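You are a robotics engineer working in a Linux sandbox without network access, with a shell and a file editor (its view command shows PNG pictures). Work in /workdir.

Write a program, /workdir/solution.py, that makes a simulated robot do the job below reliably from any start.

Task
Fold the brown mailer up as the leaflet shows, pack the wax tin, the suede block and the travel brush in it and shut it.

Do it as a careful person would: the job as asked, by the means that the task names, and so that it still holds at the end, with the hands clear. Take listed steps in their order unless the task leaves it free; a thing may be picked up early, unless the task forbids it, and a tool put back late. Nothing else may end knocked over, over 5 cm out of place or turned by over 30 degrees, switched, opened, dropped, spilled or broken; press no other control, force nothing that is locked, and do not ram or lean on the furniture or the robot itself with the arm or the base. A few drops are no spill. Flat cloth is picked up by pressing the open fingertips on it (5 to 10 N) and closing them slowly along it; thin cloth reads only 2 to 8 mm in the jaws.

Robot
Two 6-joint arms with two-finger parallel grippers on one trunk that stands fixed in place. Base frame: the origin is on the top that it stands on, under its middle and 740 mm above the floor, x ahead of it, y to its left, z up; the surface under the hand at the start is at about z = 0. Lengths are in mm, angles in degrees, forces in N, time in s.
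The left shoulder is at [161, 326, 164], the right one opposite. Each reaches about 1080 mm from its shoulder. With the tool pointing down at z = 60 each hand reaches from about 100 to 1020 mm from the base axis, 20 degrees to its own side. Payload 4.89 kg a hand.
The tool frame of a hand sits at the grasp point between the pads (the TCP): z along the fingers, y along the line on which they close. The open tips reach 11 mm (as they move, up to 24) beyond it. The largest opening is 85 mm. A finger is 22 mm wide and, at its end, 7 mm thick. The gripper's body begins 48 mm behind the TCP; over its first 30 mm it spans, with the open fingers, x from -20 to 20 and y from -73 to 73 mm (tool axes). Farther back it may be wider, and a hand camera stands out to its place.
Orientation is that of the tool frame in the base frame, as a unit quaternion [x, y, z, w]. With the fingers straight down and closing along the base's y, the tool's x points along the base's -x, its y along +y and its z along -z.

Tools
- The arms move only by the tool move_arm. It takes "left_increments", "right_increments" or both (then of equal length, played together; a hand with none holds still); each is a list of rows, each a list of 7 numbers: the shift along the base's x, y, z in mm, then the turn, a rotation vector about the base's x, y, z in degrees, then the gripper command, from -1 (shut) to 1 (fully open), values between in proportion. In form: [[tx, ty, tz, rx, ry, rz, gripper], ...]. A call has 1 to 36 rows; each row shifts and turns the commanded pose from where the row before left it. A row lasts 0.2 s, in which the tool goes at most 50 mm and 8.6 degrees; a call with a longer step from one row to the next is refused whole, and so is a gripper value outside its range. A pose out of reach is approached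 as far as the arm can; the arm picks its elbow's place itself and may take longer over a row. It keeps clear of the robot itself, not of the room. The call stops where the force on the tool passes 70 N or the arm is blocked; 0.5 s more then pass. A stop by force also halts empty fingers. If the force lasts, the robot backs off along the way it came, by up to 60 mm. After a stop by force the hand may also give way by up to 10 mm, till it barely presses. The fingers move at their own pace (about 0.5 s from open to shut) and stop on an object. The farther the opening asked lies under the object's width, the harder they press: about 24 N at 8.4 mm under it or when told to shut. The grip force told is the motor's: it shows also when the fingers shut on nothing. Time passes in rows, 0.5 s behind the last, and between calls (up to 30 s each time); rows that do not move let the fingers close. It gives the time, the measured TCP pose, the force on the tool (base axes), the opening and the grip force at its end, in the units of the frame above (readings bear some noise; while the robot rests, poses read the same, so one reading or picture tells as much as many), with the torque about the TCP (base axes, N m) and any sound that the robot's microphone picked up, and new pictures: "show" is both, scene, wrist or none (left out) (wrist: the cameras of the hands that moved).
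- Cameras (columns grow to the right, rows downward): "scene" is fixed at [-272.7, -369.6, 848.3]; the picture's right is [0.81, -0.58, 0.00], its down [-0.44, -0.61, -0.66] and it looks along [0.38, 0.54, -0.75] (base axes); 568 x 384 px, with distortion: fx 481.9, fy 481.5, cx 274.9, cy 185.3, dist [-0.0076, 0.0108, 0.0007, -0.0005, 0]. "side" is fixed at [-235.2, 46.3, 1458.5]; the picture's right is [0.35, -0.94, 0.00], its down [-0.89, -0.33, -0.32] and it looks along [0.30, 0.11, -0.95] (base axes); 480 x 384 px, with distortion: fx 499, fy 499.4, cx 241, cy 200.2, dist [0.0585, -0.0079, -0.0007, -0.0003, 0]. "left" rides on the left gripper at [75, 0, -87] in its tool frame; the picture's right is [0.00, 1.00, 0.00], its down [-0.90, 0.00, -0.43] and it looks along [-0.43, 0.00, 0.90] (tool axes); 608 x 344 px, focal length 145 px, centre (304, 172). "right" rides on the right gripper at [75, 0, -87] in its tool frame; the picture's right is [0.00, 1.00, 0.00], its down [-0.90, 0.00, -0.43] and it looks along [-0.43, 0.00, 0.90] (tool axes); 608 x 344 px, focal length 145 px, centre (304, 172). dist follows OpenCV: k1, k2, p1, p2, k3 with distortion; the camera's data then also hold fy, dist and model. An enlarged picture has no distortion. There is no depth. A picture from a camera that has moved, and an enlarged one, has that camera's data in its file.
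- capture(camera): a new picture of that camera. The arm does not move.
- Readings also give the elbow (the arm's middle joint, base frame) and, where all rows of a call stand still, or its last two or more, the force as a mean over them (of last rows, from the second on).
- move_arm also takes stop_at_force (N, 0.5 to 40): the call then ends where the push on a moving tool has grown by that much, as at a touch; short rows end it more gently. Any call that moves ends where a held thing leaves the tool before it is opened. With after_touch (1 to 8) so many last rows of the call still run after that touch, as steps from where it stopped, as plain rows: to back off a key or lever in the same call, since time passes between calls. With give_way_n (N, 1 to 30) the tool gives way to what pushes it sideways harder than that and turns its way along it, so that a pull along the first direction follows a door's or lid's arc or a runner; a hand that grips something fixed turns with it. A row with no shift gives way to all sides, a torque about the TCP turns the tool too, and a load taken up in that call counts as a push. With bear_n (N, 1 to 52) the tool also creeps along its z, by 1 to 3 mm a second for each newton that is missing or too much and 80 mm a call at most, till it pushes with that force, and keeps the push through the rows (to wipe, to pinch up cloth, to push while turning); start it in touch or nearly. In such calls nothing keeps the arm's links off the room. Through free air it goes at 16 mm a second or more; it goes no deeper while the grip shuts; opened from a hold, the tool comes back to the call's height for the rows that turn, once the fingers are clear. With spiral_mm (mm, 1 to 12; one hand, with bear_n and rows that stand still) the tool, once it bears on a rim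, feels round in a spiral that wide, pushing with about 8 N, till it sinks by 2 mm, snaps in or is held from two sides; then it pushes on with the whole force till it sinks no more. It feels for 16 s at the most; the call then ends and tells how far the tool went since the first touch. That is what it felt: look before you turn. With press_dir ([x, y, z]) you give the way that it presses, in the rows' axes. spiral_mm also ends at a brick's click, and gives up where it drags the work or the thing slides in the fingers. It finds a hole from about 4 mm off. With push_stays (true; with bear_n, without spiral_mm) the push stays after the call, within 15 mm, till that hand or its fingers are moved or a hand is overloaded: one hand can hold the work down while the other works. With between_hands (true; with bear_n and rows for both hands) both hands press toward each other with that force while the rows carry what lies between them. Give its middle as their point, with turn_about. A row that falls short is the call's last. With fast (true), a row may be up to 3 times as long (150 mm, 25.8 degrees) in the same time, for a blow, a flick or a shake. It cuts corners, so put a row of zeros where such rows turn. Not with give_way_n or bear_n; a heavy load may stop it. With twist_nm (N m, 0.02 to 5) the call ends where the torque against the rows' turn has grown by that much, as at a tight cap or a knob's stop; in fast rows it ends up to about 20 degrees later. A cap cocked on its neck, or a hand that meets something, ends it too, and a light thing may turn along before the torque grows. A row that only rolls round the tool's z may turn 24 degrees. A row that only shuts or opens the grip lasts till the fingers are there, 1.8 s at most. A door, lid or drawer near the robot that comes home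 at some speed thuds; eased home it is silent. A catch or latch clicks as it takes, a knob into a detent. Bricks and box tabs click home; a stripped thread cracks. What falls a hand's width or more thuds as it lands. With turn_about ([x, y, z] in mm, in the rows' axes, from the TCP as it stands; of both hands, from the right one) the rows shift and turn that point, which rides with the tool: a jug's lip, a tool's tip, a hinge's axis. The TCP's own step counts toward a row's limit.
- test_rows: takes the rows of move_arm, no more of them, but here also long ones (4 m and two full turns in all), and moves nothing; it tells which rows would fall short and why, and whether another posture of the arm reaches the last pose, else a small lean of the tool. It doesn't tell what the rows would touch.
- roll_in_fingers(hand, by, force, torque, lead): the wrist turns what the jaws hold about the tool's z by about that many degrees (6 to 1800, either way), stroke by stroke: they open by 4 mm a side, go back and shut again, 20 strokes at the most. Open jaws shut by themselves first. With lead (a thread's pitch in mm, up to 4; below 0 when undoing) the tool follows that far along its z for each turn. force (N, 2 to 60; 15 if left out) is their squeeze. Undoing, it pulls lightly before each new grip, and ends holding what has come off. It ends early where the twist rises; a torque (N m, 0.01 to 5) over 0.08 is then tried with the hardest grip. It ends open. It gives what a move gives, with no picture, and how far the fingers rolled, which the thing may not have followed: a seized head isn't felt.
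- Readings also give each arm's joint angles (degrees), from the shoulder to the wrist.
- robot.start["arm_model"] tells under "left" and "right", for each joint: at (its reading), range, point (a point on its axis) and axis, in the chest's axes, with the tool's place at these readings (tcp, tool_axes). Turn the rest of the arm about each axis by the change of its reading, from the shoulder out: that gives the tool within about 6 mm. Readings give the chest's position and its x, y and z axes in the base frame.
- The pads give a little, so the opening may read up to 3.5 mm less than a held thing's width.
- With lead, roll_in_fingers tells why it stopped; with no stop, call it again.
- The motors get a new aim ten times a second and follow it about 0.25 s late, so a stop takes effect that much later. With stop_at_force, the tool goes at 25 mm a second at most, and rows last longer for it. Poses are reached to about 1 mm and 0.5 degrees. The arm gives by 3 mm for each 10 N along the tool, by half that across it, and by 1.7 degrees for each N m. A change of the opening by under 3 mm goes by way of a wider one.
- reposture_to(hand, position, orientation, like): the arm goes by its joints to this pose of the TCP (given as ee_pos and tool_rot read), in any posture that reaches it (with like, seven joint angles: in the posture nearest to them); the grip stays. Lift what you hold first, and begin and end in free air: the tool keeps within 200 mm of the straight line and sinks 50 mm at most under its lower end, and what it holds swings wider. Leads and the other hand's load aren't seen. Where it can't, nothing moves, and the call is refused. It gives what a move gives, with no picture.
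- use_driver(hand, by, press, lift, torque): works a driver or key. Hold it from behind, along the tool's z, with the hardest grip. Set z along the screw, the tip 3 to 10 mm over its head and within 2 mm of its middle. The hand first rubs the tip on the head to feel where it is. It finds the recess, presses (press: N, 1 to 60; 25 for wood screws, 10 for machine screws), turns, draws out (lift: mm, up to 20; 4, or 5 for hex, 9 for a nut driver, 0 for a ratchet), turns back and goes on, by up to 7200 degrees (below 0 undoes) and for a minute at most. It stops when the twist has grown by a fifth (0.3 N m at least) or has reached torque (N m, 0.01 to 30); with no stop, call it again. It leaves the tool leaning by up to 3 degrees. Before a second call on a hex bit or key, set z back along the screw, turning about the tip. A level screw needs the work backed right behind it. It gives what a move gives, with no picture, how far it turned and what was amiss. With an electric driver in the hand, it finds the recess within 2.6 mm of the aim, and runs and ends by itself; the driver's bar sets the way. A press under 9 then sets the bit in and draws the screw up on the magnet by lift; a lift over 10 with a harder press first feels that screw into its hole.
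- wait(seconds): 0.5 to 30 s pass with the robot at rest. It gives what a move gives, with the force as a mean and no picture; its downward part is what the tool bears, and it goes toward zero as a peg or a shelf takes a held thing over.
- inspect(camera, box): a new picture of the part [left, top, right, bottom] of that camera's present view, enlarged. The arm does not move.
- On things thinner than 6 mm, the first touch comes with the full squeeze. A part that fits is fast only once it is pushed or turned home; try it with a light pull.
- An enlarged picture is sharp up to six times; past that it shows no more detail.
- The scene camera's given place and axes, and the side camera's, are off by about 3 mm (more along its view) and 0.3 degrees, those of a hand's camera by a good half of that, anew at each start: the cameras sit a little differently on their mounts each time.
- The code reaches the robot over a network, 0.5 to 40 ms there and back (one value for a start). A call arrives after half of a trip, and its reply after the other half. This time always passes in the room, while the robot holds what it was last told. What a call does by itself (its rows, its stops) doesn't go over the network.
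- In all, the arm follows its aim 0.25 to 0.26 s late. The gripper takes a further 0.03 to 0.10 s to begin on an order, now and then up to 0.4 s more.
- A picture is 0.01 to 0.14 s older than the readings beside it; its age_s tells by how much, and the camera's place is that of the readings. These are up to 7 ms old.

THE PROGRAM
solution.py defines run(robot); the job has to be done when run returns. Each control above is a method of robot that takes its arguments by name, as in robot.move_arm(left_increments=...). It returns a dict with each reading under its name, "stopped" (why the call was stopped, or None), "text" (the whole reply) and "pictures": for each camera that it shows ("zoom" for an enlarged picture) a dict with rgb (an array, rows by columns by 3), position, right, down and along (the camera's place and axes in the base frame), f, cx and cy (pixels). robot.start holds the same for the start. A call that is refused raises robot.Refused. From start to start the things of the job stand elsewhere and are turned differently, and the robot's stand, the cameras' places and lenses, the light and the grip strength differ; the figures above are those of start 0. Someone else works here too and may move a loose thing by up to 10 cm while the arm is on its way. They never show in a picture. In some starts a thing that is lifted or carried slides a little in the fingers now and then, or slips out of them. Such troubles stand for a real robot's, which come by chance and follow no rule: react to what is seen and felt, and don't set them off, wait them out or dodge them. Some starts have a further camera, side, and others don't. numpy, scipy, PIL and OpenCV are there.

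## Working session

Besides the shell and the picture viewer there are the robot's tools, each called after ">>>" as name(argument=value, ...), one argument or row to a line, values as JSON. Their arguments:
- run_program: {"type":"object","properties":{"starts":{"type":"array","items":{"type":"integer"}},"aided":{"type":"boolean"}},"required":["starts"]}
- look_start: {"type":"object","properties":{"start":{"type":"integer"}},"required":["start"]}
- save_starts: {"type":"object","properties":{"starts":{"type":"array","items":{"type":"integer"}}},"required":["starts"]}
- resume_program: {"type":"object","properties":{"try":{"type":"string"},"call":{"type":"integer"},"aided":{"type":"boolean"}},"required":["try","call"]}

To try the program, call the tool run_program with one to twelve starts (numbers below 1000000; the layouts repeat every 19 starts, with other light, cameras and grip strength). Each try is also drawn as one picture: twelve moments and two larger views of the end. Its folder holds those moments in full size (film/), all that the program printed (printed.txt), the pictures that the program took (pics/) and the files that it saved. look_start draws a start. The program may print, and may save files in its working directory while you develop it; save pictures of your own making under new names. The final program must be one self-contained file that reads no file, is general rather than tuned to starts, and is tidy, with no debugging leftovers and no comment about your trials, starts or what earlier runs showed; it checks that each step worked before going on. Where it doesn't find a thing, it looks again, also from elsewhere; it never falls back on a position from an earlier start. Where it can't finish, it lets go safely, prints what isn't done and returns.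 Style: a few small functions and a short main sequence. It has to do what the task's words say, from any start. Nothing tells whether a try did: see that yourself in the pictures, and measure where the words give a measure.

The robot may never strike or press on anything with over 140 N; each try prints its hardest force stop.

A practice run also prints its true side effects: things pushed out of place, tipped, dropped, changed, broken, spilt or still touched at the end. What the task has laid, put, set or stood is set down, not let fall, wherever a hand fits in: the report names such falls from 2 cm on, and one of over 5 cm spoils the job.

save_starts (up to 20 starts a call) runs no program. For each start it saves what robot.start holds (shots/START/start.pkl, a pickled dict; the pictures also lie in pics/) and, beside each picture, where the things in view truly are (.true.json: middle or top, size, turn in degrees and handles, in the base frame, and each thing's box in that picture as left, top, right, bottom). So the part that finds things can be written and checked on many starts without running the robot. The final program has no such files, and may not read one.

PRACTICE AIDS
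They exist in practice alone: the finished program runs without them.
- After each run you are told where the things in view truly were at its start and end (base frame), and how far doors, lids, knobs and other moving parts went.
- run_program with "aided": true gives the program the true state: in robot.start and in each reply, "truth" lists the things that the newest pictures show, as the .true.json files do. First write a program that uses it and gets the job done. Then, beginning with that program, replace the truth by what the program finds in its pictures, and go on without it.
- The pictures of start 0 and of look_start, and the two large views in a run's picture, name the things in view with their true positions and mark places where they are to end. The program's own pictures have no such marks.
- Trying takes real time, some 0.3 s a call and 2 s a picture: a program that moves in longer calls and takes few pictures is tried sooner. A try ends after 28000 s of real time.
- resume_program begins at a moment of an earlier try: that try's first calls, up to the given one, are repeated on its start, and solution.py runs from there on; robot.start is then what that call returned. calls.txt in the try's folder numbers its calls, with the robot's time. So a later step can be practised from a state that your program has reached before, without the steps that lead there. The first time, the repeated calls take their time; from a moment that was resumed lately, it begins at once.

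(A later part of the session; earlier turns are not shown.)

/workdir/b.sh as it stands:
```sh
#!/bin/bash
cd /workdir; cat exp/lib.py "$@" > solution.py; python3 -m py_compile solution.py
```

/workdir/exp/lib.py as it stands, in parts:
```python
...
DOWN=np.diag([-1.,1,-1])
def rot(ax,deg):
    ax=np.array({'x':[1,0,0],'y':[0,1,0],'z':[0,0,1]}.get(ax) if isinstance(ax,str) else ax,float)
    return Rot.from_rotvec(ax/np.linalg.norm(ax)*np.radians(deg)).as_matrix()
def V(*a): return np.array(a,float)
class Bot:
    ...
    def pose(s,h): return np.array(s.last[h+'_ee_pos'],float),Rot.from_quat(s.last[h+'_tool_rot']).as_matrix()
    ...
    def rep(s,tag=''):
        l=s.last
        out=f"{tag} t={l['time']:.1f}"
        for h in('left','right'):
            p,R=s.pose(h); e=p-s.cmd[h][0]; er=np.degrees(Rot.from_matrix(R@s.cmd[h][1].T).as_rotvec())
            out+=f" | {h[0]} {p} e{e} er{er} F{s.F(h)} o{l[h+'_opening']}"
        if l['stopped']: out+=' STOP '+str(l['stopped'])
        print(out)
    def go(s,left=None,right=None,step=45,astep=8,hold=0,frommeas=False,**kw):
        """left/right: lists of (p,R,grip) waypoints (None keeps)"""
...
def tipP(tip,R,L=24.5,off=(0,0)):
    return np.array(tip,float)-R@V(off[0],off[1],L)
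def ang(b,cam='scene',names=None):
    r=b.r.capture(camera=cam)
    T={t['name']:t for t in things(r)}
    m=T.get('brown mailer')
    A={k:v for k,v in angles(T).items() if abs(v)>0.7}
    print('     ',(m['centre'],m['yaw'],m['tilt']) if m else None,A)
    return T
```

>>> run_program(
  starts=[10],
  aided=true,
)

```text
start 10: the program ran to its end; ended at 22 s after 20 calls; force stops 0; side effects: care box lid is still touched; picture: runs/005_start10/film.png
truly, at the start (base frame, mm): brown mailer middle [200.0, 42.0, 1.0], turned -90.0 degrees; wax tin middle [120.0, -162.0, 9.0], turned -101.0 degrees; brown mailer inside top [204.0, 42.0, 2.0], turned -90.0 degrees; suede block middle [181.0, 374.0, 8.0], turned 127.0 degrees; travel brush middle [28.0, -180.0, 11.0], turned -127.0 degrees; mailer leaflet middle [475.0, 472.0, 133.0], turned -90.0 degrees; brown mailer right lid wing middle [358.0, -58.0, 1.0], turned to 0.0 degrees (shut 90.0, open 0.0); brown mailer tuck flap middle [433.0, 42.0, 1.0], turned to -0.0 degrees (shut 90.0, open 0.0); brown mailer left lid wing middle [358.0, 143.0, 1.0], turned to 0.0 degrees (shut 90.0, open 0.0); brown mailer lid middle [358.0, 42.0, 1.0], turned to -0.0 degrees (shut 90.0, open 0.0); brown mailer right back ear middle [277.0, -62.0, 1.0], turned to 0.0 degrees (shut 90.0, open 0.0); brown mailer left back ear middle [278.0, 147.0, 1.0], turned to 0.0 degrees (shut 90.0, open 0.0); brown mailer back wall middle [279.0, 42.0, 1.0], turned to -0.0 degrees (shut 90.0, open 0.0)
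truly, at the end (base frame, mm): brown mailer middle [200.0, 42.0, 1.0], turned -90.0 degrees; wax tin middle [120.0, -162.0, 9.0], turned -101.0 degrees; brown mailer inside top [204.0, 42.0, 2.0], turned -90.0 degrees; suede block middle [181.0, 374.0, 8.0], turned 127.0 degrees; brown mailer lid middle [358.0, 42.0, 1.0], turned to 0.0 degrees (shut 90.0, open 0.0); brown mailer tuck flap middle [433.0, 42.0, 1.0], turned to 0.0 degrees (shut 90.0, open 0.0); brown mailer back wall middle [279.0, 42.0, 1.0], turned to -0.0 degrees (shut 90.0, open 0.0); brown mailer right lid wing middle [358.0, -59.0, 1.0], turned to 0.1 degrees (shut 90.0, open 0.0); brown mailer left lid wing middle [358.0, 142.0, 1.0], turned to 0.1 degrees (shut 90.0, open 0.0); brown mailer right back ear middle [277.0, -62.0, 1.0], turned to 0.1 degrees (shut 90.0, open 0.0); brown mailer left back ear middle [278.0, 147.0, 1.0], turned to 0.1 degrees (shut 90.0, open 0.0); brown mailer right outer wall middle [199.0, -75.0, 1.0], turned to 0.0 degrees (shut 90.0, open 0.0); brown mailer left outer wall middle [200.0, 159.0, 1.0], turned to 0.0 degrees (shut 90.0, open 0.0); brown mailer left wall top middle [200.0, 192.0, 1.0], turned to -0.0 degrees (shut 90.0, open 0.0); brown mailer right inner wall middle [199.0, -141.0, 1.0], turned to -0.0 degrees (shut 90.0, open 0.0); brown mailer front wall middle [121.0, 42.0, 1.0], turned to 0.0 degrees (shut 90.0, open 0.0)
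truly, parts that move: brown mailer right lid wing turns from 90 (shut) to 0 (open) degrees: 0 at the start, 0 to 0.1 on the way, 0.1 at the end; brown mailer tuck flap turns from 90 (shut) to 0 (open) degrees: -0 at the start, -0 to -0 on the way, 0 at the end; brown mailer left lid wing turns from 90 (shut) to 0 (open) degrees: 0 at the start, 0 to 0.1 on the way, 0.1 at the end; brown mailer lid turns from 90 (shut) to 0 (open) degrees: -0 at the start, -0 to -0 on the way, 0 at the end; brown mailer right back ear turns from 90 (shut) to 0 (open) degrees: 0 at the start, 0 to 0.1 on the way, 0.1 at the end; brown mailer left back ear turns from 90 (shut) to 0 (open) degrees: 0 at the start, 0 to 0.1 on the way, 0.1 at the end; brown mailer back wall turns from 90 (shut) to 0 (open) degrees: -0 at the start, -0 to -0 on the way, -0 at the end; brown mailer right outer wall turns from 90 (shut) to 0 (open) degrees: -0 at the start, -0 to -0 on the way, 0 at the end
mmanded pose now lies on the row's line, as far along as the tool got
press t=8.5 | l [473.2  43.  149.8] e[ 1.2  1.  -0.2] er[ 0.   0.2 -0.1] F[-0.5 -1.5  0.4] o0.1 | r [351.1  28.2  22.6] e[-0.1  0.1  5.6] er[ 0.7 -0.   0.1] F[-1.8  2.  16. ] o0.3
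l t=9.7 | l [474.5  42.1  30.7] e[ 1.5  0.1 -1.3] er[ 0.1  0.2 -0.1] F[-0.3  0.1  0.4] o0.1 | r [351.2  28.1  22.6] e[0.  0.  5.6] er[ 0.7 -0.   0.1] F[-2.8  2.3 16.5] o0.3
ltouch t=11.1 | l [474.6  42.6  23.7] e[0. 0. 0.] er[0. 0. 0.] F[0.3 0.2 0.2] o0.1 | r [350.8  27.7  23.5] e[-0.4 -0.4  6.5] er[0.7 0.1 0. ] F[-0.2 -0.1  4.1] o0.3 STOP stopped in row 5 (left hand): the force on the tool changed by as much as was asked; the commanded pose now lies on the row's line, as far along as the tool got
up t=11.9 | l [472.3  41.9  23.8] e[-0.7 -0.1 -0.2] er[0. 0. 0.] F[0.  0.1 0.4] o0.1 | r [350.8  27.8  23.5] e[-0.4 -0.3  6.5] er[0.7 0.1 0. ] F[-0.5  0.2  4.1] o0.3
edge t=13.6 | l [465.6  42.6  25.7] e[0. 0. 0.] er[0. 0. 0.] F[ 0.4 -1.5  0.6] o0.1 | r [350.8  27.7  23.8] e[-0.4 -0.4  6.8] er[ 0.7 -0.   0.1] F[-0.1  0.4  1.9] o0.3 STOP stopped in row 6 (left hand): the force on the tool changed by as much as was asked; the commanded pose now lies on the row's line, as far along as the tool got
pre t=14.3 | l [464.8  41.9  25.4] e[ 0.7 -0.1  1.4] er[ 0.1 -0.1  0.1] F[2.7 1.1 4.2] o0.1 | r [350.7  27.7  23.8] e[-0.5 -0.4  6.8] er[ 0.7 -0.   0.1] F[-0.2  0.4  0.5] o0.3
arc10 t=15.9 | l [463.5  42.4  32.6] e[ 0.3  0.4 -1.2] er[0. 0. 0.] F[-0.4  0.5 -0.2] o0.1 | r [350.8  27.7  23.8] e[-0.4 -0.4  6.8] er[ 0.7 -0.   0.1] F[-0.2  0.   1. ] o0.3
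      ([200.0, 42.0, 1.0], -90.0, 0) {}
arc20 t=17.5 | l [460.4  41.5  42.4] e[-0.3 -0.5 -0.8] er[0. 0. 0.] F[-0.6  1.4 -0.6] o0.1 | r [350.8  27.7  23.8] e[-0.4 -0.4  6.8] er[ 0.7 -0.   0.1] F[-0.6  0.5  1.5] o0.3
      ([200.0, 42.0, 1.0], -90.0, 0) {}
arc30 t=19.0 | l [456.2  42.   51.6] e[-0.4  0.  -0.5] er[0. 0. 0.] F[-0.1 -0.8 -0.2] o0.1 | r [350.8  27.7  23.8] e[-0.4 -0.4  6.8] er[ 0.7 -0.   0.1] F[-0.7 -0.6  1.3] o0.3
      ([200.0, 42.0, 1.0], -90.0, 0) {}
arc40 t=20.6 | l [451.   42.3  59.3] e[ 0.   0.3 -0.8] er[0. 0. 0.] F[-1.   0.  -0.3] o0.1 | r [350.8  27.7  23.8] e[-0.4 -0.4  6.8] er[ 0.7 -0.   0.1] F[0.4 1.2 2. ] o0.3
      ([200.0, 42.0, 1.0], -90.0, 0) {}
back t=22.0 | l [475.8  41.5  58.3] e[-0.2 -0.5 -1.8] er[0. 0. 0.] F[-0.6  1.2  0.1] o0.1 | r [350.8  27.7  23.8] e[-0.4 -0.4  6.8] er[ 0.7 -0.   0.1] F[ 0.4 -0.8  0.6] o0.3
      ([200.0, 42.0, 1.0], -90.0, 0) {}
```

```bash
cd /workdir; d=$(ls -d runs/* | tail -1); cat $d/printed.txt
```

```text
over t=3.9 | l [481.3 150.  380.4] e[1.3 0.  0.4] er[ 0.2 -0.   0. ] F[-0.5 -0.2  0.4] o0.1 | r [350.5  28.  141.8] e[0.5 0.1 1.7] er[ 0.1  0.  -0.1] F[-0.5 -0.1  0.2] o0.3
low t=5.7 | l [473.3  42.7 149.7] e[ 1.3  0.7 -0.3] er[ 0.2  0.2 -0.1] F[ 0.6 -0.4 -0.4] o0.1 | r [350.   27.3  34.9] e[ 0.  -0.6  0.8] er[ 0.1  0.1 -0.1] F[-0.4  0.4  0.6] o0.3
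time: 5.7
left_ee_pos: [473.3, 42.7, 149.7]
left_tool_rot: [-0.707, 0.708, 0.002, 0.0]
left_ft_force: [0.6, -0.4, -0.4]
left_wrist_torque: [0.0, 0.0, 0.0]
left_opening: 0.1
left_finger_force: 35.0
left_joint angles: [28.6, 13.5, 0.0, 104.7, 117.9, 90.1, 118.5]
left_elbow: [142.3, 369.4, 577.3]
right_ee_pos: [350.0, 27.3, 34.9]
right_tool_rot: [0.001, 0.953, 0.301, -0.001]
right_ft_force: [-0.4, 0.4, 0.6]
right_wrist_torque: [-0.05, -0.01, 0.01]
right_opening: 0.3
right_finger_force: 35.2
right_joint angles: [28.3, 20.8, 0.0, 135.8, 174.8, 59.5, 33.4]
right_elbow: [191.5, -342.4, 561.8]
left joints allow a turn about the tool's z of: [290.0, -50.0]
right joints allow a turn about the tool's z of: [140.0, -200.0]
chest position: [0.1, -0.1, 164.0]
chest axes: [[1.0, 0.0, 0.0], [0.0, 1.0, 0.0], [0.0, 0.0, 1.0]]
touch t=7.4 | l [473.2  43.  149.7] e[ 1.2  1.  -0.3] er[ 0.   0.2 -0.1] F[-0.3 -0.3 -0.6] o0.1 | r [351.2  28.1  24. ] e[0. 0. 0.] er[0. 0. 0.] F[ 0.7 -0.6  0.3] o0.3 STOP stopped in row 6 (right hand): the force on the tool changed by as much as was asked; the commanded pose now lies on the row's line, as far along as the tool got
press t=8.5 | l [473.2  43.  149.8] e[ 1.2  1.  -0.2] er[ 0.   0.2 -0.1] F[-0.5 -1.5  0.4] o0.1 | r [351.1  28.2  22.6] e[-0.1  0.1  5.6] er[ 0.7 -0.   0.1] F[-1.8  2.  16. ] o0.3
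l t=9.7 | l [474.5  42.1  30.7] e[ 1.5  0.1 -1.3] er[ 0.1  0.2 -0.1] F[-0.3  0.1  0.4] o0.1 | r [351.2  28.1  22.6] e[0.  0.  5.6] er[ 0.7 -0.   0.1] F[-2.8  2.3 16.5] o0.3
ltouch t=11.1 | l [474.6  42.6  23.7] e[0. 0. 0.] er[0. 0. 0.] F[0.3 0.2 0.2] o0.1 | r [350.8  27.7  23.5] e[-0.4 -0.4  6.5] er[0.7 0.1 0. ] F[-0.2 -0.1  4.1] o0.3 STOP stopped in row 5 (left hand): the force on the tool changed by as much as was asked; the commanded pose now lies on the row's line, as far along as the tool got
up t=11.9 | l [472.3  41.9  23.8] e[-0.7 -0.1 -0.2] er[0. 0. 0.] F[0.  0.1 0.4] o0.1 | r [350.8  27.8  23.5] e[-0.4 -0.3  6.5] er[0.7 0.1 0. ] F[-0.5  0.2  4.1] o0.3
edge t=13.6 | l [465.6  42.6  25.7] e[0. 0. 0.] er[0. 0. 0.] F[ 0.4 -1.5  0.6] o0.1 | r [350.8  27.7  23.8] e[-0.4 -0.4  6.8] er[ 0.7 -0.   0.1] F[-0.1  0.4  1.9] o0.3 STOP stopped in row 6 (left hand): the force on the tool changed by as much as was asked; the commanded pose now lies on the row's line, as far along as the tool got
pre t=14.3 | l [464.8  41.9  25.4] e[ 0.7 -0.1  1.4] er[ 0.1 -0.1  0.1] F[2.7 1.1 4.2] o0.1 | r [350.7  27.7  23.8] e[-0.5 -0.4  6.8] er[ 0.7 -0.   0.1] F[-0.2  0.4  0.5] o0.3
arc10 t=15.9 | l [463.5  42.4  32.6] e[ 0.3  0.4 -1.2] er[0. 0. 0.] F[-0.4  0.5 -0.2] o0.1 | r [350.8  27.7  23.8] e[-0.4 -0.4  6.8] er[ 0.7 -0.   0.1] F[-0.2  0.   1. ] o0.3
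      ([200.0, 42.0, 1.0], -90.0, 0) {}
arc20 t=17.5 | l [460.4  41.5  42.4] e[-0.3 -0.5 -0.8] er[0. 0. 0.] F[-0.6  1.4 -0.6] o0.1 | r [350.8  27.7  23.8] e[-0.4 -0.4  6.8] er[ 0.7 -0.   0.1] F[-0.6  0.5  1.5] o0.3
      ([200.0, 42.0, 1.0], -90.0, 0) {}
arc30 t=19.0 | l [456.2  42.   51.6] e[-0.4  0.  -0.5] er[0. 0. 0.] F[-0.1 -0.8 -0.2] o0.1 | r [350.8  27.7  23.8] e[-0.4 -0.4  6.8] er[ 0.7 -0.   0.1] F[-0.7 -0.6  1.3] o0.3
      ([200.0, 42.0, 1.0], -90.0, 0) {}
arc40 t=20.6 | l [451.   42.3  59.3] e[ 0.   0.3 -0.8] er[0. 0. 0.] F[-1.   0.  -0.3] o0.1 | r [350.8  27.7  23.8] e[-0.4 -0.4  6.8] er[ 0.7 -0.   0.1] F[0.4 1.2 2. ] o0.3
      ([200.0, 42.0, 1.0], -90.0, 0) {}
back t=22.0 | l [475.8  41.5  58.3] e[-0.2 -0.5 -1.8] er[0. 0. 0.] F[-0.6  1.2  0.1] o0.1 | r [350.8  27.7  23.8] e[-0.4 -0.4  6.8] er[ 0.7 -0.   0.1] F[ 0.4 -0.8  0.6] o0.3
      ([200.0, 42.0, 1.0], -90.0, 0) {}
```

```bash
cd /workdir; cat > exp/e4.py <<'E'
def lift(b,RL,grip,off,tag,y=42):
    # off: TCP x offset from contact face
    L0=24.5 if grip<0 else 11.1
    b.go(left=[(b.cmd['left'][0]*[1,1,0]+[0,0,80],),(V(466+off,y,80),RL,grip),(V(466+off,y,L0+8),)]); b.rep(tag)
    b.go(left=(V(466+off,y,L0-6),),stop_at_force=2,step=3); b.rep('ltouch')
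    z=b.pose('left')[0][2]
    b.go(right=(None,),hold=1,bear_n=20,push_stays=True); b.rep('bear')
    b.go(left=(V(462.5+off,y,z),),hold=1); b.rep('near')
    for dx in (1,2,3,4):
        b.go(left=(V(462.5-dx+off,y,z),),hold=2); b.rep(f'in{dx}')
    x0=458.5+off
    L=56.2
    def arc(t): return V(x0-L*(1-np.cos(np.radians(t))),y,z+L*np.sin(np.radians(t)))
    for a in (10,20):
        b.go(left=[(arc(t),) for t in np.linspace(a-10,a,4)[1:]],hold=2); b.rep(f'arc{a}'); ang(b,'scene')
    b.go(left=(arc(20)+[25,0,0],),step=8); b.rep('back'); ang(b)
def run(robot):
    b=Bot(robot)
    RR=rot('x',35)@rot('z',0)@DOWN
    b.go(left=[(V(575,297,380),),(V(480,150,380),DOWN,-1)],right=[(V(546,-127,330),),(tipP((330,42,120),RR),RR,-1)]); b.rep('over')
    b.go(right=(tipP((330,42,10),RR),),left=(V(472,42,150),)); b.rep('low')
    robot.inspect(camera='left',box=[254,160,354,230])
    b.go(right=(tipP((330,42,-5),RR),),stop_at_force=3,step=3); b.rep('touch')
    lift(b,DOWN,-1,11,'side face')
    lift(b,rot('y',-4)@rot('z',90)@DOWN,1,-42.5,'pad face')
    robot.inspect(camera='left',box=[194,170,294,260])
    robot.capture(camera='right')
E
./b.sh exp/e4.py
```

```text
(no output)
```

>>> run_program(
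  starts=[10],
  aided=true,
)

```text
start 10: the program ran to its end; ended at 36 s after 34 calls; force stops 0; side effects: care box lid is still touched; picture: runs/006_start10/film.png
truly, at the start (base frame, mm): brown mailer middle [200.0, 42.0, 1.0], turned -90.0 degrees; wax tin middle [120.0, -162.0, 9.0], turned -101.0 degrees; brown mailer inside top [204.0, 42.0, 2.0], turned -90.0 degrees; suede block middle [181.0, 374.0, 8.0], turned 127.0 degrees; travel brush middle [28.0, -180.0, 11.0], turned -127.0 degrees; mailer leaflet middle [475.0, 472.0, 133.0], turned -90.0 degrees; brown mailer right lid wing middle [358.0, -58.0, 1.0], turned to 0.0 degrees (shut 90.0, open 0.0); brown mailer tuck flap middle [433.0, 42.0, 1.0], turned to -0.0 degrees (shut 90.0, open 0.0); brown mailer left lid wing middle [358.0, 143.0, 1.0], turned to 0.0 degrees (shut 90.0, open 0.0); brown mailer lid middle [358.0, 42.0, 1.0], turned to -0.0 degrees (shut 90.0, open 0.0); brown mailer right back ear middle [277.0, -62.0, 1.0], turned to 0.0 degrees (shut 90.0, open 0.0); brown mailer left back ear middle [278.0, 147.0, 1.0], turned to 0.0 degrees (shut 90.0, open 0.0); brown mailer back wall middle [279.0, 42.0, 1.0], turned to -0.0 degrees (shut 90.0, open 0.0)
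truly, at the end (base frame, mm): brown mailer middle [199.0, 47.0, 1.0], turned -90.0 degrees; wax tin middle [120.0, -162.0, 9.0], turned -101.0 degrees; brown mailer inside top [203.0, 47.0, 2.0], turned -90.0 degrees; suede block middle [181.0, 374.0, 8.0], turned 127.0 degrees; brown mailer tuck flap middle [432.0, 48.0, 3.0], turned to 4.3 degrees (shut 90.0, open 0.0); brown mailer lid middle [357.0, 48.0, 1.0], turned to 0.1 degrees (shut 90.0, open 0.0); brown mailer back wall middle [278.0, 48.0, 1.0], turned to -0.1 degrees (shut 90.0, open 0.0); brown mailer right lid wing middle [357.0, -53.0, 1.0], turned to 0.2 degrees (shut 90.0, open 0.0); brown mailer right back ear middle [277.0, -57.0, 1.0], turned to 0.2 degrees (shut 90.0, open 0.0); brown mailer left lid wing middle [357.0, 148.0, 1.0], turned to 0.2 degrees (shut 90.0, open 0.0); brown mailer left back ear middle [276.0, 152.0, 1.0], turned to 0.2 degrees (shut 90.0, open 0.0); brown mailer right outer wall middle [199.0, -70.0, 1.0], turned to 0.0 degrees (shut 90.0, open 0.0); brown mailer left outer wall middle [199.0, 164.0, 1.0], turned to 0.0 degrees (shut 90.0, open 0.0); brown mailer left wall top middle [199.0, 198.0, 1.0], turned to -0.0 degrees (shut 90.0, open 0.0); brown mailer front wall middle [120.0, 47.0, 1.0], turned to 0.0 degrees (shut 90.0, open 0.0); brown mailer right inner wall middle [199.0, -135.0, 1.0], turned to -0.0 degrees (shut 90.0, open 0.0)
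truly, parts that move: brown mailer right lid wing turns from 90 (shut) to 0 (open) degrees: 0 at the start, 0 to 0.2 on the way, 0.2 at the end; brown mailer tuck flap turns from 90 (shut) to 0 (open) degrees: -0 at the start, -0 to 20.1 on the way, 4.3 at the end; brown mailer left lid wing turns from 90 (shut) to 0 (open) degrees: 0 at the start, 0 to 0.2 on the way, 0.2 at the end; brown mailer lid turns from 90 (shut) to 0 (open) degrees: -0 at the start, -0 to 0.1 on the way, 0.1 at the end; brown mailer right back ear turns from 90 (shut) to 0 (open) degrees: 0 at the start, 0 to 0.2 on the way, 0.2 at the end; brown mailer left back ear turns from 90 (shut) to 0 (open) degrees: 0 at the start, 0 to 0.2 on the way, 0.2 at the end; brown mailer back wall turns from 90 (shut) to 0 (open) degrees: -0 at the start, -0.1 to -0 on the way, -0.1 at the end; brown mailer right outer wall turns from 90 (shut) to 0 (open) degrees: -0 at the start, -0 to -0 on the way, 0 at the end
 | l [491.   41.4  42.3] e[-0.1 -0.6 -0.8] er[-0.   0.1 -0. ] F[ 0.5 -0.5 -0.7] o0.1 | r [329.   33.2  22.4] e[-0.8  1.1 -0.3] er[0.  0.1 0. ] F[-3.2 -5.5 19.5] o0.3
      ([200.0, 46.0, 1.0], -90.0, 0) {'tuck flap': 4.2}
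pad face t=23.6 | l [423.8  41.1  20. ] e[ 0.3 -0.9  0.9] er[0.1 0.2 0.1] F[ 0.4 -0.2  0.8] o85.1 | r [329.   33.3  22.4] e[-0.8  1.2 -0.3] er[0.  0.1 0. ] F[-3.  -5.1 20.2] o0.3
ltouch t=24.8 | l [423.6  41.6  16. ] e[0. 0. 0.] er[0. 0. 0.] F[-1.4  0.1  0.5] o85.1 | r [329.1  33.4  22.4] e[-0.7  1.3 -0.3] er[0.1 0.1 0. ] F[-5.6 -6.  23.5] o0.3 STOP stopped in row 3 (left hand): the force on the tool changed by as much as was asked; the commanded pose now lies on the row's line, as far along as the tool got
bear t=25.8 | l [423.5  41.6  16. ] e[-0.1  0.   0. ] er[ 0.1 -0.1  0. ] F[-0.3 -0.1 -0.2] o85.1 | r [329.1  33.4  22.4] e[0. 0. 0.] er[0. 0. 0.] F[-1.8 -4.  19.4] o0.3
near t=26.7 | l [419.6  42.3  16. ] e[-0.4  0.3  0. ] er[ 0.1 -0.1  0. ] F[-0.1 -0.8  0.3] o85.1 | r [329.1  33.4  22.4] e[0. 0. 0.] er[ 0.1 -0.   0. ] F[-2.9 -5.  19.5] o0.3
in1 t=27.9 | l [418.9  42.   16.1] e[-0.1  0.   0.1] er[ 0.1 -0.1  0. ] F[ 0.2 -0.1  0.7] o85.1 | r [329.1  33.4  22.5] e[0.  0.  0.1] er[ 0.1 -0.   0. ] F[-2.4 -4.7 18.8] o0.3
in2 t=29.0 | l [418.6  41.8  16.2] e[ 0.6 -0.2  0.2] er[ 0.1 -0.1  0. ] F[ 1.7  1.  -0.5] o85.0 | r [329.   33.4  22.5] e[-0.1  0.   0.1] er[ 0.1 -0.3  0. ] F[-2.7 -4.4 19. ] o0.3
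in3 t=30.1 | l [418.2  41.5  16. ] e[ 1.2 -0.5  0. ] er[-0.1  0.2 -0.1] F[5.2 2.3 0.9] o85.0 | r [328.9  33.4  22.4] e[-0.2  0.   0. ] er[ 0.3 -0.4  0. ] F[-2.5 -5.  18.9] o0.3
in4 t=31.4 | l [418.   41.9  16.2] e[ 2.  -0.1  0.2] er[-0.1  0.1  0.1] F[6.9 0.8 0.9] o84.6 | r [328.9  33.4  22.4] e[-0.2  0.   0. ] er[ 0.1 -0.4  0. ] F[-5.6 -7.6 22.6] o0.3
arc10 t=32.9 | l [417.5  42.3  21.9] e[ 2.4  0.3 -3.9] er[ 0.1 -0.9 -0.1] F[ 8.3  1.5 -8. ] o83.6 | r [328.9  33.8  22.7] e[-0.2  0.4  0.3] er[ 0.3 -0.7  0. ] F[-5.7 -5.7 20.5] o0.3
      ([200.0, 47.0, 1.0], -90.0, 0) {'tuck flap': 4.3}
arc20 t=34.5 | l [415.6  41.8  33.4] e[ 3.  -0.2 -1.8] er[ 0.2 -0.5  0.1] F[10.5  0.4 -5.1] o83.6 | r [327.9  34.5  22.5] e[-1.2  1.1  0.1] er[ 0.3 -1.   0.2] F[-7.  -2.9 21.7] o0.3
      ([199.0, 47.0, 1.0], -90.0, 0) {'tuck flap': 4.3}
back t=35.9 | l [438.5  41.9  33.9] e[ 0.9 -0.1 -1.3] er[ 0.  -0.2 -0.1] F[ 0.  -0.2 -0.5] o85.2 | r [328.3  34.6  22.4] e[-0.8  1.2  0. ] er[0.3 0.1 0.1] F[-6.3 -2.9 21.2] o0.3
      ([199.0, 47.0, 1.0], -90.0, 0) {'tuck flap': 4.3}
```

```bash
cd /workdir; d=$(ls -d runs/* | tail -1); cut -c1-220 $d/printed.txt; ls $d/pics | grep png
```

```text
over t=3.0 | l [480.9 150.9 379.3] e[ 0.9  0.9 -0.7] er[ 0.  -0.2  0.1] F[-0.2 -0.1  0.4] o0.1 | r [330.6  30.  141.1] e[0.6 2.1 1. ] er[ 0.  -0.3 -0.3] F[-0.5 -0.2  0.4] o0.3
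low t=4.7 | l [471.8  41.  147.2] e[-0.2 -1.  -2.8] er[0.  0.  0.1] F[ 0.6 -0.4 -0.4] o0.1 | r [330.2  29.2  30.2] e[0.2 1.3 0.1] er[ 0.   0.1 -0.1] F[-1.2 -0.4  0. ] o0.3
touch t=6.2 | l [472.1  41.3 147.4] e[ 0.1 -0.7 -2.6] er[-0.2 -0.1  0.1] F[ 0.6  0.2 -0.3] o0.1 | r [329.3  28.7  23.9] e[0. 0. 0.] er[0. 0. 0.] F[ 0.3 -0.5 -0.6] o0.3 STOP stopped in row 4 (right hand): the force on the
side face t=7.7 | l [476.7  42.2  30.8] e[-0.3  0.2 -1.7] er[-0.1 -0.1  0.1] F[ 0.   0.8 -0.3] o0.1 | r [329.4  28.6  23.9] e[ 0.1 -0.1  0. ] er[0. 0. 0.] F[ 0.3 -0.1  1.1] o0.3
ltouch t=9.1 | l [477.   42.1  23.9] e[0. 0. 0.] er[0. 0. 0.] F[-0.9  0.1  0.2] o0.1 | r [329.4  28.6  24. ] e[ 0.1 -0.1  0.1] er[0.  0.1 0. ] F[-0.4  0.4  0.5] o0.3 STOP stopped in row 4 (left hand): the force on the to
bear t=10.0 | l [477.   42.1  23.9] e[0. 0. 0.] er[-0.1 -0.  -0. ] F[0.4 0.1 1.1] o0.1 | r [329.8  32.1  22.7] e[0. 0. 0.] er[0. 0. 0.] F[-0.4 -3.8 12.7] o0.3
near t=11.0 | l [473.9  41.2  24.1] e[ 0.4 -0.8  0.2] er[0. 0. 0.] F[ 0.3 -0.1  0.8] o0.1 | r [329.8  32.5  22.6] e[ 0.   0.4 -0.1] er[0. 0. 0.] F[-1.  -8.  20.4] o0.3
in1 t=12.1 | l [473.3  42.   24.1] e[0.8 0.  0.2] er[-0.1 -0.1  0. ] F[ 3.  -0.7  0.4] o0.1 | r [329.9  32.7  22.6] e[ 0.1  0.6 -0.1] er[0. 0. 0.] F[-2.  -7.4 19.7] o0.3
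in2 t=13.3 | l [473.2  42.   24.2] e[1.7 0.  0.3] er[ 0.  -0.2  0. ] F[4.3 0.8 0.4] o0.1 | r [329.9  32.7  22.6] e[ 0.1  0.6 -0.1] er[0. 0. 0.] F[-1.6 -7.4 19.6] o0.3
in3 t=14.4 | l [473.1  41.9  23.9] e[ 2.6 -0.1  0. ] er[ 0.  -0.3  0. ] F[5.5 2.2 0.9] o0.1 | r [329.9  32.7  22.6] e[ 0.1  0.6 -0.1] er[0. 0. 0.] F[-0.7 -7.3 19.3] o0.3
in4 t=15.5 | l [472.6  42.3  24.5] e[3.1 0.3 0.6] er[ 0.  -0.6  0. ] F[8.4 0.6 0.7] o0.1 | r [329.5  33.1  22.6] e[-0.3  1.  -0.1] er[0. 0. 0.] F[-3.1 -5.9 18.5] o0.3
arc10 t=17.1 | l [471.2  42.2  35.1] e[2.6 0.2 1.4] er[ 0.1 -0.6  0. ] F[ 7.6  2.8 -0.3] o0.1 | r [329.   33.2  22.4] e[-0.8  1.1 -0.3] er[0.  0.1 0. ] F[-3.6 -5.5 18.8] o0.3
      ([200.0, 46.0, 1.0], -90.0, 0) {'tuck flap': 11.3}
arc20 t=18.7 | l [469.1  42.1  43.5] e[3.  0.1 0.4] er[ 0.1 -0.5  0. ] F[7.9 3.6 1.2] o0.1 | r [329.   33.2  22.4] e[-0.8  1.1 -0.3] er[0.  0.1 0. ] F[-3.9 -5.3 19.4] o0.3
      ([200.0, 46.0, 1.0], -90.0, 0) {'tuck flap': 20.1}
back t=20.0 | l [491.   41.4  42.3] e[-0.1 -0.6 -0.8] er[-0.   0.1 -0. ] F[ 0.5 -0.5 -0.7] o0.1 | r [329.   33.2  22.4] e[-0.8  1.1 -0.3] er[0.  0.1 0. ] F[-3.2 -5.5 19.5] o0.3
      ([200.0, 46.0, 1.0], -90.0, 0) {'tuck flap': 4.2}
pad face t=23.6 | l [423.8  41.1  20. ] e[ 0.3 -0.9  0.9] er[0.1 0.2 0.1] F[ 0.4 -0.2  0.8] o85.1 | r [329.   33.3  22.4] e[-0.8  1.2 -0.3] er[0.  0.1 0. ] F[-3.  -5.1 20.2] o0.3
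ltouch t=24.8 | l [423.6  41.6  16. ] e[0. 0. 0.] er[0. 0. 0.] F[-1.4  0.1  0.5] o85.1 | r [329.1  33.4  22.4] e[-0.7  1.3 -0.3] er[0.1 0.1 0. ] F[-5.6 -6.  23.5] o0.3 STOP stopped in row 3 (left hand): the force on the 
bear t=25.8 | l [423.5  41.6  16. ] e[-0.1  0.   0. ] er[ 0.1 -0.1  0. ] F[-0.3 -0.1 -0.2] o85.1 | r [329.1  33.4  22.4] e[0. 0. 0.] er[0. 0. 0.] F[-1.8 -4.  19.4] o0.3
near t=26.7 | l [419.6  42.3  16. ] e[-0.4  0.3  0. ] er[ 0.1 -0.1  0. ] F[-0.1 -0.8  0.3] o85.1 | r [329.1  33.4  22.4] e[0. 0. 0.] er[ 0.1 -0.   0. ] F[-2.9 -5.  19.5] o0.3
in1 t=27.9 | l [418.9  42.   16.1] e[-0.1  0.   0.1] er[ 0.1 -0.1  0. ] F[ 0.2 -0.1  0.7] o85.1 | r [329.1  33.4  22.5] e[0.  0.  0.1] er[ 0.1 -0.   0. ] F[-2.4 -4.7 18.8] o0.3
in2 t=29.0 | l [418.6  41.8  16.2] e[ 0.6 -0.2  0.2] er[ 0.1 -0.1  0. ] F[ 1.7  1.  -0.5] o85.0 | r [329.   33.4  22.5] e[-0.1  0.   0.1] er[ 0.1 -0.3  0. ] F[-2.7 -4.4 19. ] o0.3
in3 t=30.1 | l [418.2  41.5  16. ] e[ 1.2 -0.5  0. ] er[-0.1  0.2 -0.1] F[5.2 2.3 0.9] o85.0 | r [328.9  33.4  22.4] e[-0.2  0.   0. ] er[ 0.3 -0.4  0. ] F[-2.5 -5.  18.9] o0.3
in4 t=31.4 | l [418.   41.9  16.2] e[ 2.  -0.1  0.2] er[-0.1  0.1  0.1] F[6.9 0.8 0.9] o84.6 | r [328.9  33.4  22.4] e[-0.2  0.   0. ] er[ 0.1 -0.4  0. ] F[-5.6 -7.6 22.6] o0.3
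arc10 t=32.9 | l [417.5  42.3  21.9] e[ 2.4  0.3 -3.9] er[ 0.1 -0.9 -0.1] F[ 8.3  1.5 -8. ] o83.6 | r [328.9  33.8  22.7] e[-0.2  0.4  0.3] er[ 0.3 -0.7  0. ] F[-5.7 -5.7 20.5] o0.3
      ([200.0, 47.0, 1.0], -90.0, 0) {'tuck flap': 4.3}
arc20 t=34.5 | l [415.6  41.8  33.4] e[ 3.  -0.2 -1.8] er[ 0.2 -0.5  0.1] F[10.5  0.4 -5.1] o83.6 | r [327.9  34.5  22.5] e[-1.2  1.1  0.1] er[ 0.3 -1.   0.2] F[-7.  -2.9 21.7] o0.3
      ([199.0, 47.0, 1.0], -90.0, 0) {'tuck flap': 4.3}
back t=35.9 | l [438.5  41.9  33.9] e[ 0.9 -0.1 -1.3] er[ 0.  -0.2 -0.1] F[ 0.  -0.2 -0.5] o85.2 | r [328.3  34.6  22.4] e[-0.8  1.2  0. ] er[0.3 0.1 0.1] F[-6.3 -2.9 21.2] o0.3
      ([199.0, 47.0, 1.0], -90.0, 0) {'tuck flap': 4.3}
000_left.png
000_right.png
000_scene.png
000_side.png
003_zoom.png
016_scene.png
018_scene.png
020_scene.png
032_scene.png
034_scene.png
036_scene.png
037_zoom.png
038_right.png
```

```bash
cd /workdir/runs/006_start10/pics; python3 -c "
import cv2,numpy as np
ims=[cv2.imread(f) for f in ['003_zoom.png','037_zoom.png','038_right.png','020_scene.png']]; print([i.shape for i in ims])
ims=[cv2.resize(i,(900,510),interpolation=cv2.INTER_CUBIC) for i in ims]
cv2.imwrite('/workdir/v/a.png',np.vstack([np.hstack(ims[0:2]),np.hstack(ims[2:4])]))
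"
```

```text
[(344, 608, 3), (344, 608, 3), (344, 608, 3), (384, 568, 3)]
```

View /workdir/v/a.png

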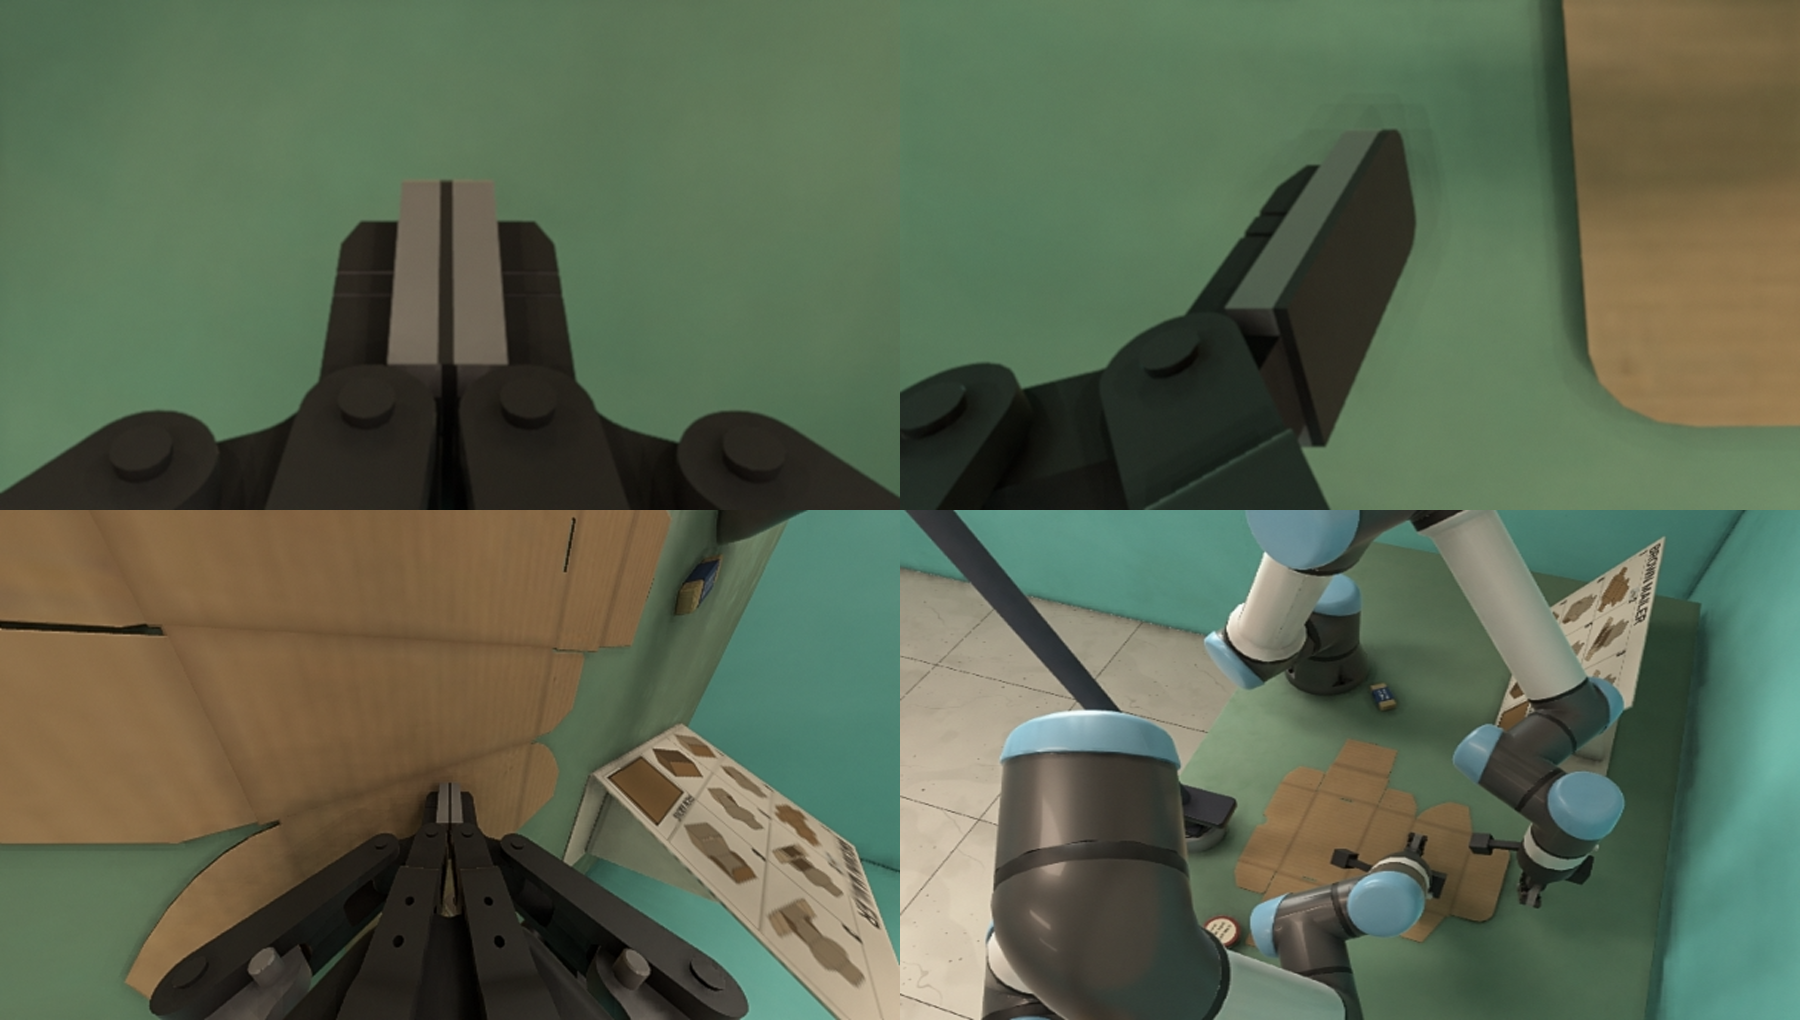

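```bash
cd /workdir; cat > exp/e5.py <<'E'
def run(robot):
    b=Bot(robot)
    RR=rot('x',25)@rot('z',0)@DOWN
    RL=rot('z',-90)@DOWN; RL2=rot('z',-180)@DOWN
    b.go(left=[(V(575,297,380),),(V(480,150,380),RL,-1),(V(480,100,200),RL2,-1)],right=[(V(546,-127,330),),(tipP((300,42,120),RR),RR,-1)]); b.rep('over')
    b.go(right=(tipP((300,42,10),RR),),left=(V(477,42,32),)); b.rep('low')
    b.go(right=(tipP((300,42,-5),RR),),stop_at_force=3,step=3); b.rep('touch')
    b.go(left=(V(477,42,18),),stop_at_force=2,step=3); b.rep('ltouch')
    z=b.pose('left')[0][2]
    b.go(right=(b.cmd['right'][0]-[0,0,7],),step=3); b.rep('press')
    x0=469.5; L=56.2; y=42
    def arc(t): return V(x0-L*(1-np.cos(np.radians(t))),y,z+L*np.sin(np.radians(t)))
    b.go(left=[(V(474,y,z),),(arc(0),),(arc(0),)]+[(arc(t),) for t in np.linspace(0,40,9)[1:]],hold=1); b.rep('arc'); ang(b)
    h=L*np.sin(np.radians(40))
    b.go(left=(arc(40)+[25,0,0],),step=12); ang(b)
    hx=405.3+11
    def at(a,h): return V(hx+h/np.tan(np.radians(a)),y,24+h)
    b.go(left=[(V(485,y,24+8),),(at(45,8)+[40,0,0],)],step=20); ang(b)
    b.go(left=[(V(hx+56*np.cos(np.radians(45)),y,24+20),),(V(hx+56*np.cos(np.radians(65)),y,24+30),)],step=6); b.rep('65'); ang(b)
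    b.go(left=(V(480,y,40),),step=20); ang(b)
    for a,h in((90,30),(110,35),(110,35),(130,32),(150,22)):
        b.go(left=[(V(hx+40,y,24+20),),(at(90,30),),(at(a,h),)],step=10); b.rep(str(a)); ang(b)
        b.go(left=[(at(90,35),),(V(470,y,50),)],step=25); ang(b)
    robot.wait(seconds=10); ang(b)
    robot.capture(camera='left')
E
./b.sh exp/e5.py
```

```text
(no output)
```

>>> run_program(
  starts=[10],
  aided=true,
)

```text
start 10: the program ran to its end; ended at 51 s after 38 calls; force stops 0; side effects: care box back is still touched; care box lid is still touched; picture: runs/007_start10/film.png
truly, at the start (base frame, mm): brown mailer middle [200.0, 42.0, 1.0], turned -90.0 degrees; wax tin middle [120.0, -162.0, 9.0], turned -101.0 degrees; brown mailer inside top [204.0, 42.0, 2.0], turned -90.0 degrees; suede block middle [181.0, 374.0, 8.0], turned 127.0 degrees; travel brush middle [28.0, -180.0, 11.0], turned -127.0 degrees; mailer leaflet middle [475.0, 472.0, 133.0], turned -90.0 degrees; brown mailer right lid wing middle [358.0, -58.0, 1.0], turned to 0.0 degrees (shut 90.0, open 0.0); brown mailer tuck flap middle [433.0, 42.0, 1.0], turned to -0.0 degrees (shut 90.0, open 0.0); brown mailer left lid wing middle [358.0, 143.0, 1.0], turned to 0.0 degrees (shut 90.0, open 0.0); brown mailer lid middle [358.0, 42.0, 1.0], turned to -0.0 degrees (shut 90.0, open 0.0); brown mailer right back ear middle [277.0, -62.0, 1.0], turned to 0.0 degrees (shut 90.0, open 0.0); brown mailer left back ear middle [278.0, 147.0, 1.0], turned to 0.0 degrees (shut 90.0, open 0.0); brown mailer back wall middle [279.0, 42.0, 1.0], turned to -0.0 degrees (shut 90.0, open 0.0)
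truly, at the end (base frame, mm): brown mailer middle [199.0, 43.0, 1.0], turned -90.0 degrees; wax tin middle [120.0, -162.0, 9.0], turned -101.0 degrees; brown mailer inside top [203.0, 43.0, 2.0], turned -90.0 degrees; suede block middle [181.0, 374.0, 8.0], turned 127.0 degrees; travel brush middle [28.0, -180.0, 11.0], turned -127.0 degrees; brown mailer back wall middle [279.0, 43.0, 1.0], turned to -0.0 degrees (shut 90.0, open 0.0); brown mailer tuck flap middle [411.0, 42.0, 28.0], turned to 76.4 degrees (shut 90.0, open 0.0); brown mailer lid middle [357.0, 42.0, 1.0], turned to 0.1 degrees (shut 90.0, open 0.0); brown mailer right back ear middle [277.0, -62.0, 1.0], turned to 0.3 degrees (shut 90.0, open 0.0); brown mailer right lid wing middle [357.0, -58.0, 1.0], turned to 0.2 degrees (shut 90.0, open 0.0); brown mailer left back ear middle [277.0, 147.0, 1.0], turned to 0.3 degrees (shut 90.0, open 0.0); brown mailer left lid wing middle [358.0, 143.0, 1.0], turned to 0.2 degrees (shut 90.0, open 0.0); brown mailer right outer wall middle [199.0, -74.0, 1.0], turned to 0.0 degrees (shut 90.0, open 0.0); brown mailer left outer wall middle [200.0, 160.0, 1.0], turned to 0.0 degrees (shut 90.0, open 0.0); brown mailer front wall middle [120.0, 43.0, 1.0], turned to -0.0 degrees (shut 90.0, open 0.0); brown mailer left wall top middle [200.0, 193.0, 1.0], turned to -0.0 degrees (shut 90.0, open 0.0)
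truly, parts that move: brown mailer right lid wing turns from 90 (shut) to 0 (open) degrees: 0 at the start, 0 to 0.2 on the way, 0.2 at the end; brown mailer tuck flap turns from 90 (shut) to 0 (open) degrees: -0 at the start, -0 to 152.4 on the way, 76.4 at the end; brown mailer left lid wing turns from 90 (shut) to 0 (open) degrees: 0 at the start, 0 to 0.2 on the way, 0.2 at the end; brown mailer lid turns from 90 (shut) to 0 (open) degrees: -0 at the start, -0 to 6 on the way, 0.1 at the end; brown mailer right back ear turns from 90 (shut) to 0 (open) degrees: 0 at the start, 0 to 0.3 on the way, 0.3 at the end; brown mailer left back ear turns from 90 (shut) to 0 (open) degrees: 0 at the start, 0 to 0.3 on the way, 0.3 at the end; brown mailer back wall turns from 90 (shut) to 0 (open) degrees: -0 at the start, -0 to -0 on the way, -0 at the end; brown mailer right outer wall turns from 90 (shut) to 0 (open) degrees: -0 at the start, -0 to -0 on the way, 0 at the end
n row 5 (left hand): the force on the tool changed by as much as was asked; the commanded pose now lies on the row's line, as far along as the tool got
press t=11.6 | l [476.9  41.8  24. ] e[0. 0. 0.] er[0. 0. 0.] F[ 0.1 -0.1  0.5] o0.1 | r [300.6  31.1  24.5] e[0.2 0.2 6.1] er[ 0.4 -0.1 -0. ] F[-3.1 -2.6 14.8] o0.3
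arc t=14.6 | l [457.6  42.2  61.8] e[1.2 0.2 1.7] er[-0.1 -0.5  0.1] F[ 6.8 -0.8  4.1] o0.1 | r [299.7  31.4  24.4] e[-0.7  0.5  6. ] er[ 0.4 -0.   0. ] F[-4.9 -2.1 14.5] o0.3
      ([199.0, 43.0, 1.0], -90.0, 0) {'tuck flap': 41.7}
      ([199.0, 43.0, 1.0], -90.0, 0) {'tuck flap': 16.4}
      ([199.0, 43.0, 1.0], -90.0, 0) {'tuck flap': 19.4}
65 t=19.1 | l [440.1  41.6  54. ] e[ 0.1 -0.4  0. ] er[0. 0. 0.] F[1.8 0.7 0.4] o0.1 | r [299.7  31.4  24.4] e[-0.7  0.5  6. ] er[0.6 0.1 0.1] F[-6.4  0.4 15. ] o0.3
      ([199.0, 43.0, 1.0], -90.0, 0) {'tuck flap': 64.5}
      ([199.0, 43.0, 1.0], -90.0, 0) {'tuck flap': 29.4}
90 t=22.6 | l [415.8  41.7  53.8] e[-0.5 -0.3 -0.2] er[ 0.  -0.1  0. ] F[2.3 0.7 1.2] o0.1 | r [299.9  31.4  24.4] e[-0.5  0.5  6. ] er[0.6 0.1 0.1] F[-6.9 -0.9 16.6] o0.3
      ([199.0, 43.0, 1.0], -90.0, 0) {'tuck flap': 88.4, 'lid': 1.8}
      ([199.0, 43.0, 1.0], -90.0, 0) {'tuck flap': 43.2}
110 t=26.4 | l [402.9  42.9  59.8] e[-0.7  0.9  0.8] er[-0.1 -0.2  0. ] F[ 3.  -0.8  0.2] o0.1 | r [300.1  31.4  24.2] e[-0.3  0.5  5.8] er[ 0.6 -0.   0.1] F[-6.  -0.9 16. ] o0.3
      ([199.0, 43.0, 1.0], -90.0, 0) {'tuck flap': 110.3, 'lid': 5.9}
      ([199.0, 43.0, 1.0], -90.0, 0) {'tuck flap': 53.7}
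110 t=30.2 | l [403.3  42.4  59.1] e[-0.3  0.4  0.1] er[-0.1 -0.2  0. ] F[ 2.2 -1.2  0.3] o0.1 | r [300.2  31.4  24.2] e[-0.2  0.5  5.8] er[ 0.6 -0.   0.1] F[-5.4 -0.9 15. ] o0.3
      ([199.0, 43.0, 1.0], -90.0, 0) {'tuck flap': 111.0, 'lid': 6.0}
      ([199.0, 43.0, 1.0], -90.0, 0) {'tuck flap': 56.1}
130 t=34.1 | l [388.9  41.5  56.5] e[-0.5 -0.5  0.5] er[ 0.  -0.2  0. ] F[2.1 1.  0.6] o0.1 | r [300.5  31.3  24.4] e[0.1 0.4 6. ] er[ 0.6 -0.   0.1] F[-3.7 -2.  15.5] o0.3
      ([199.0, 43.0, 1.0], -90.0, 0) {'tuck flap': 132.1, 'lid': 1.9}
      ([199.0, 43.0, 1.0], -90.0, 0) {'tuck flap': 65.9}
150 t=38.5 | l [377.3  43.   45.9] e[-0.9  1.  -0.1] er[ 0.  -0.1  0. ] F[1.3 0.7 1.5] o0.1 | r [300.7  31.3  24.4] e[0.3 0.4 6. ] er[ 0.6 -0.1  0.1] F[-4.4 -0.3 14.8] o0.3
      ([199.0, 43.0, 1.0], -90.0, 0) {'tuck flap': 152.4}
      ([199.0, 43.0, 1.0], -90.0, 0) {'tuck flap': 76.4}
      ([199.0, 43.0, 1.0], -90.0, 0) {'tuck flap': 76.4}
```

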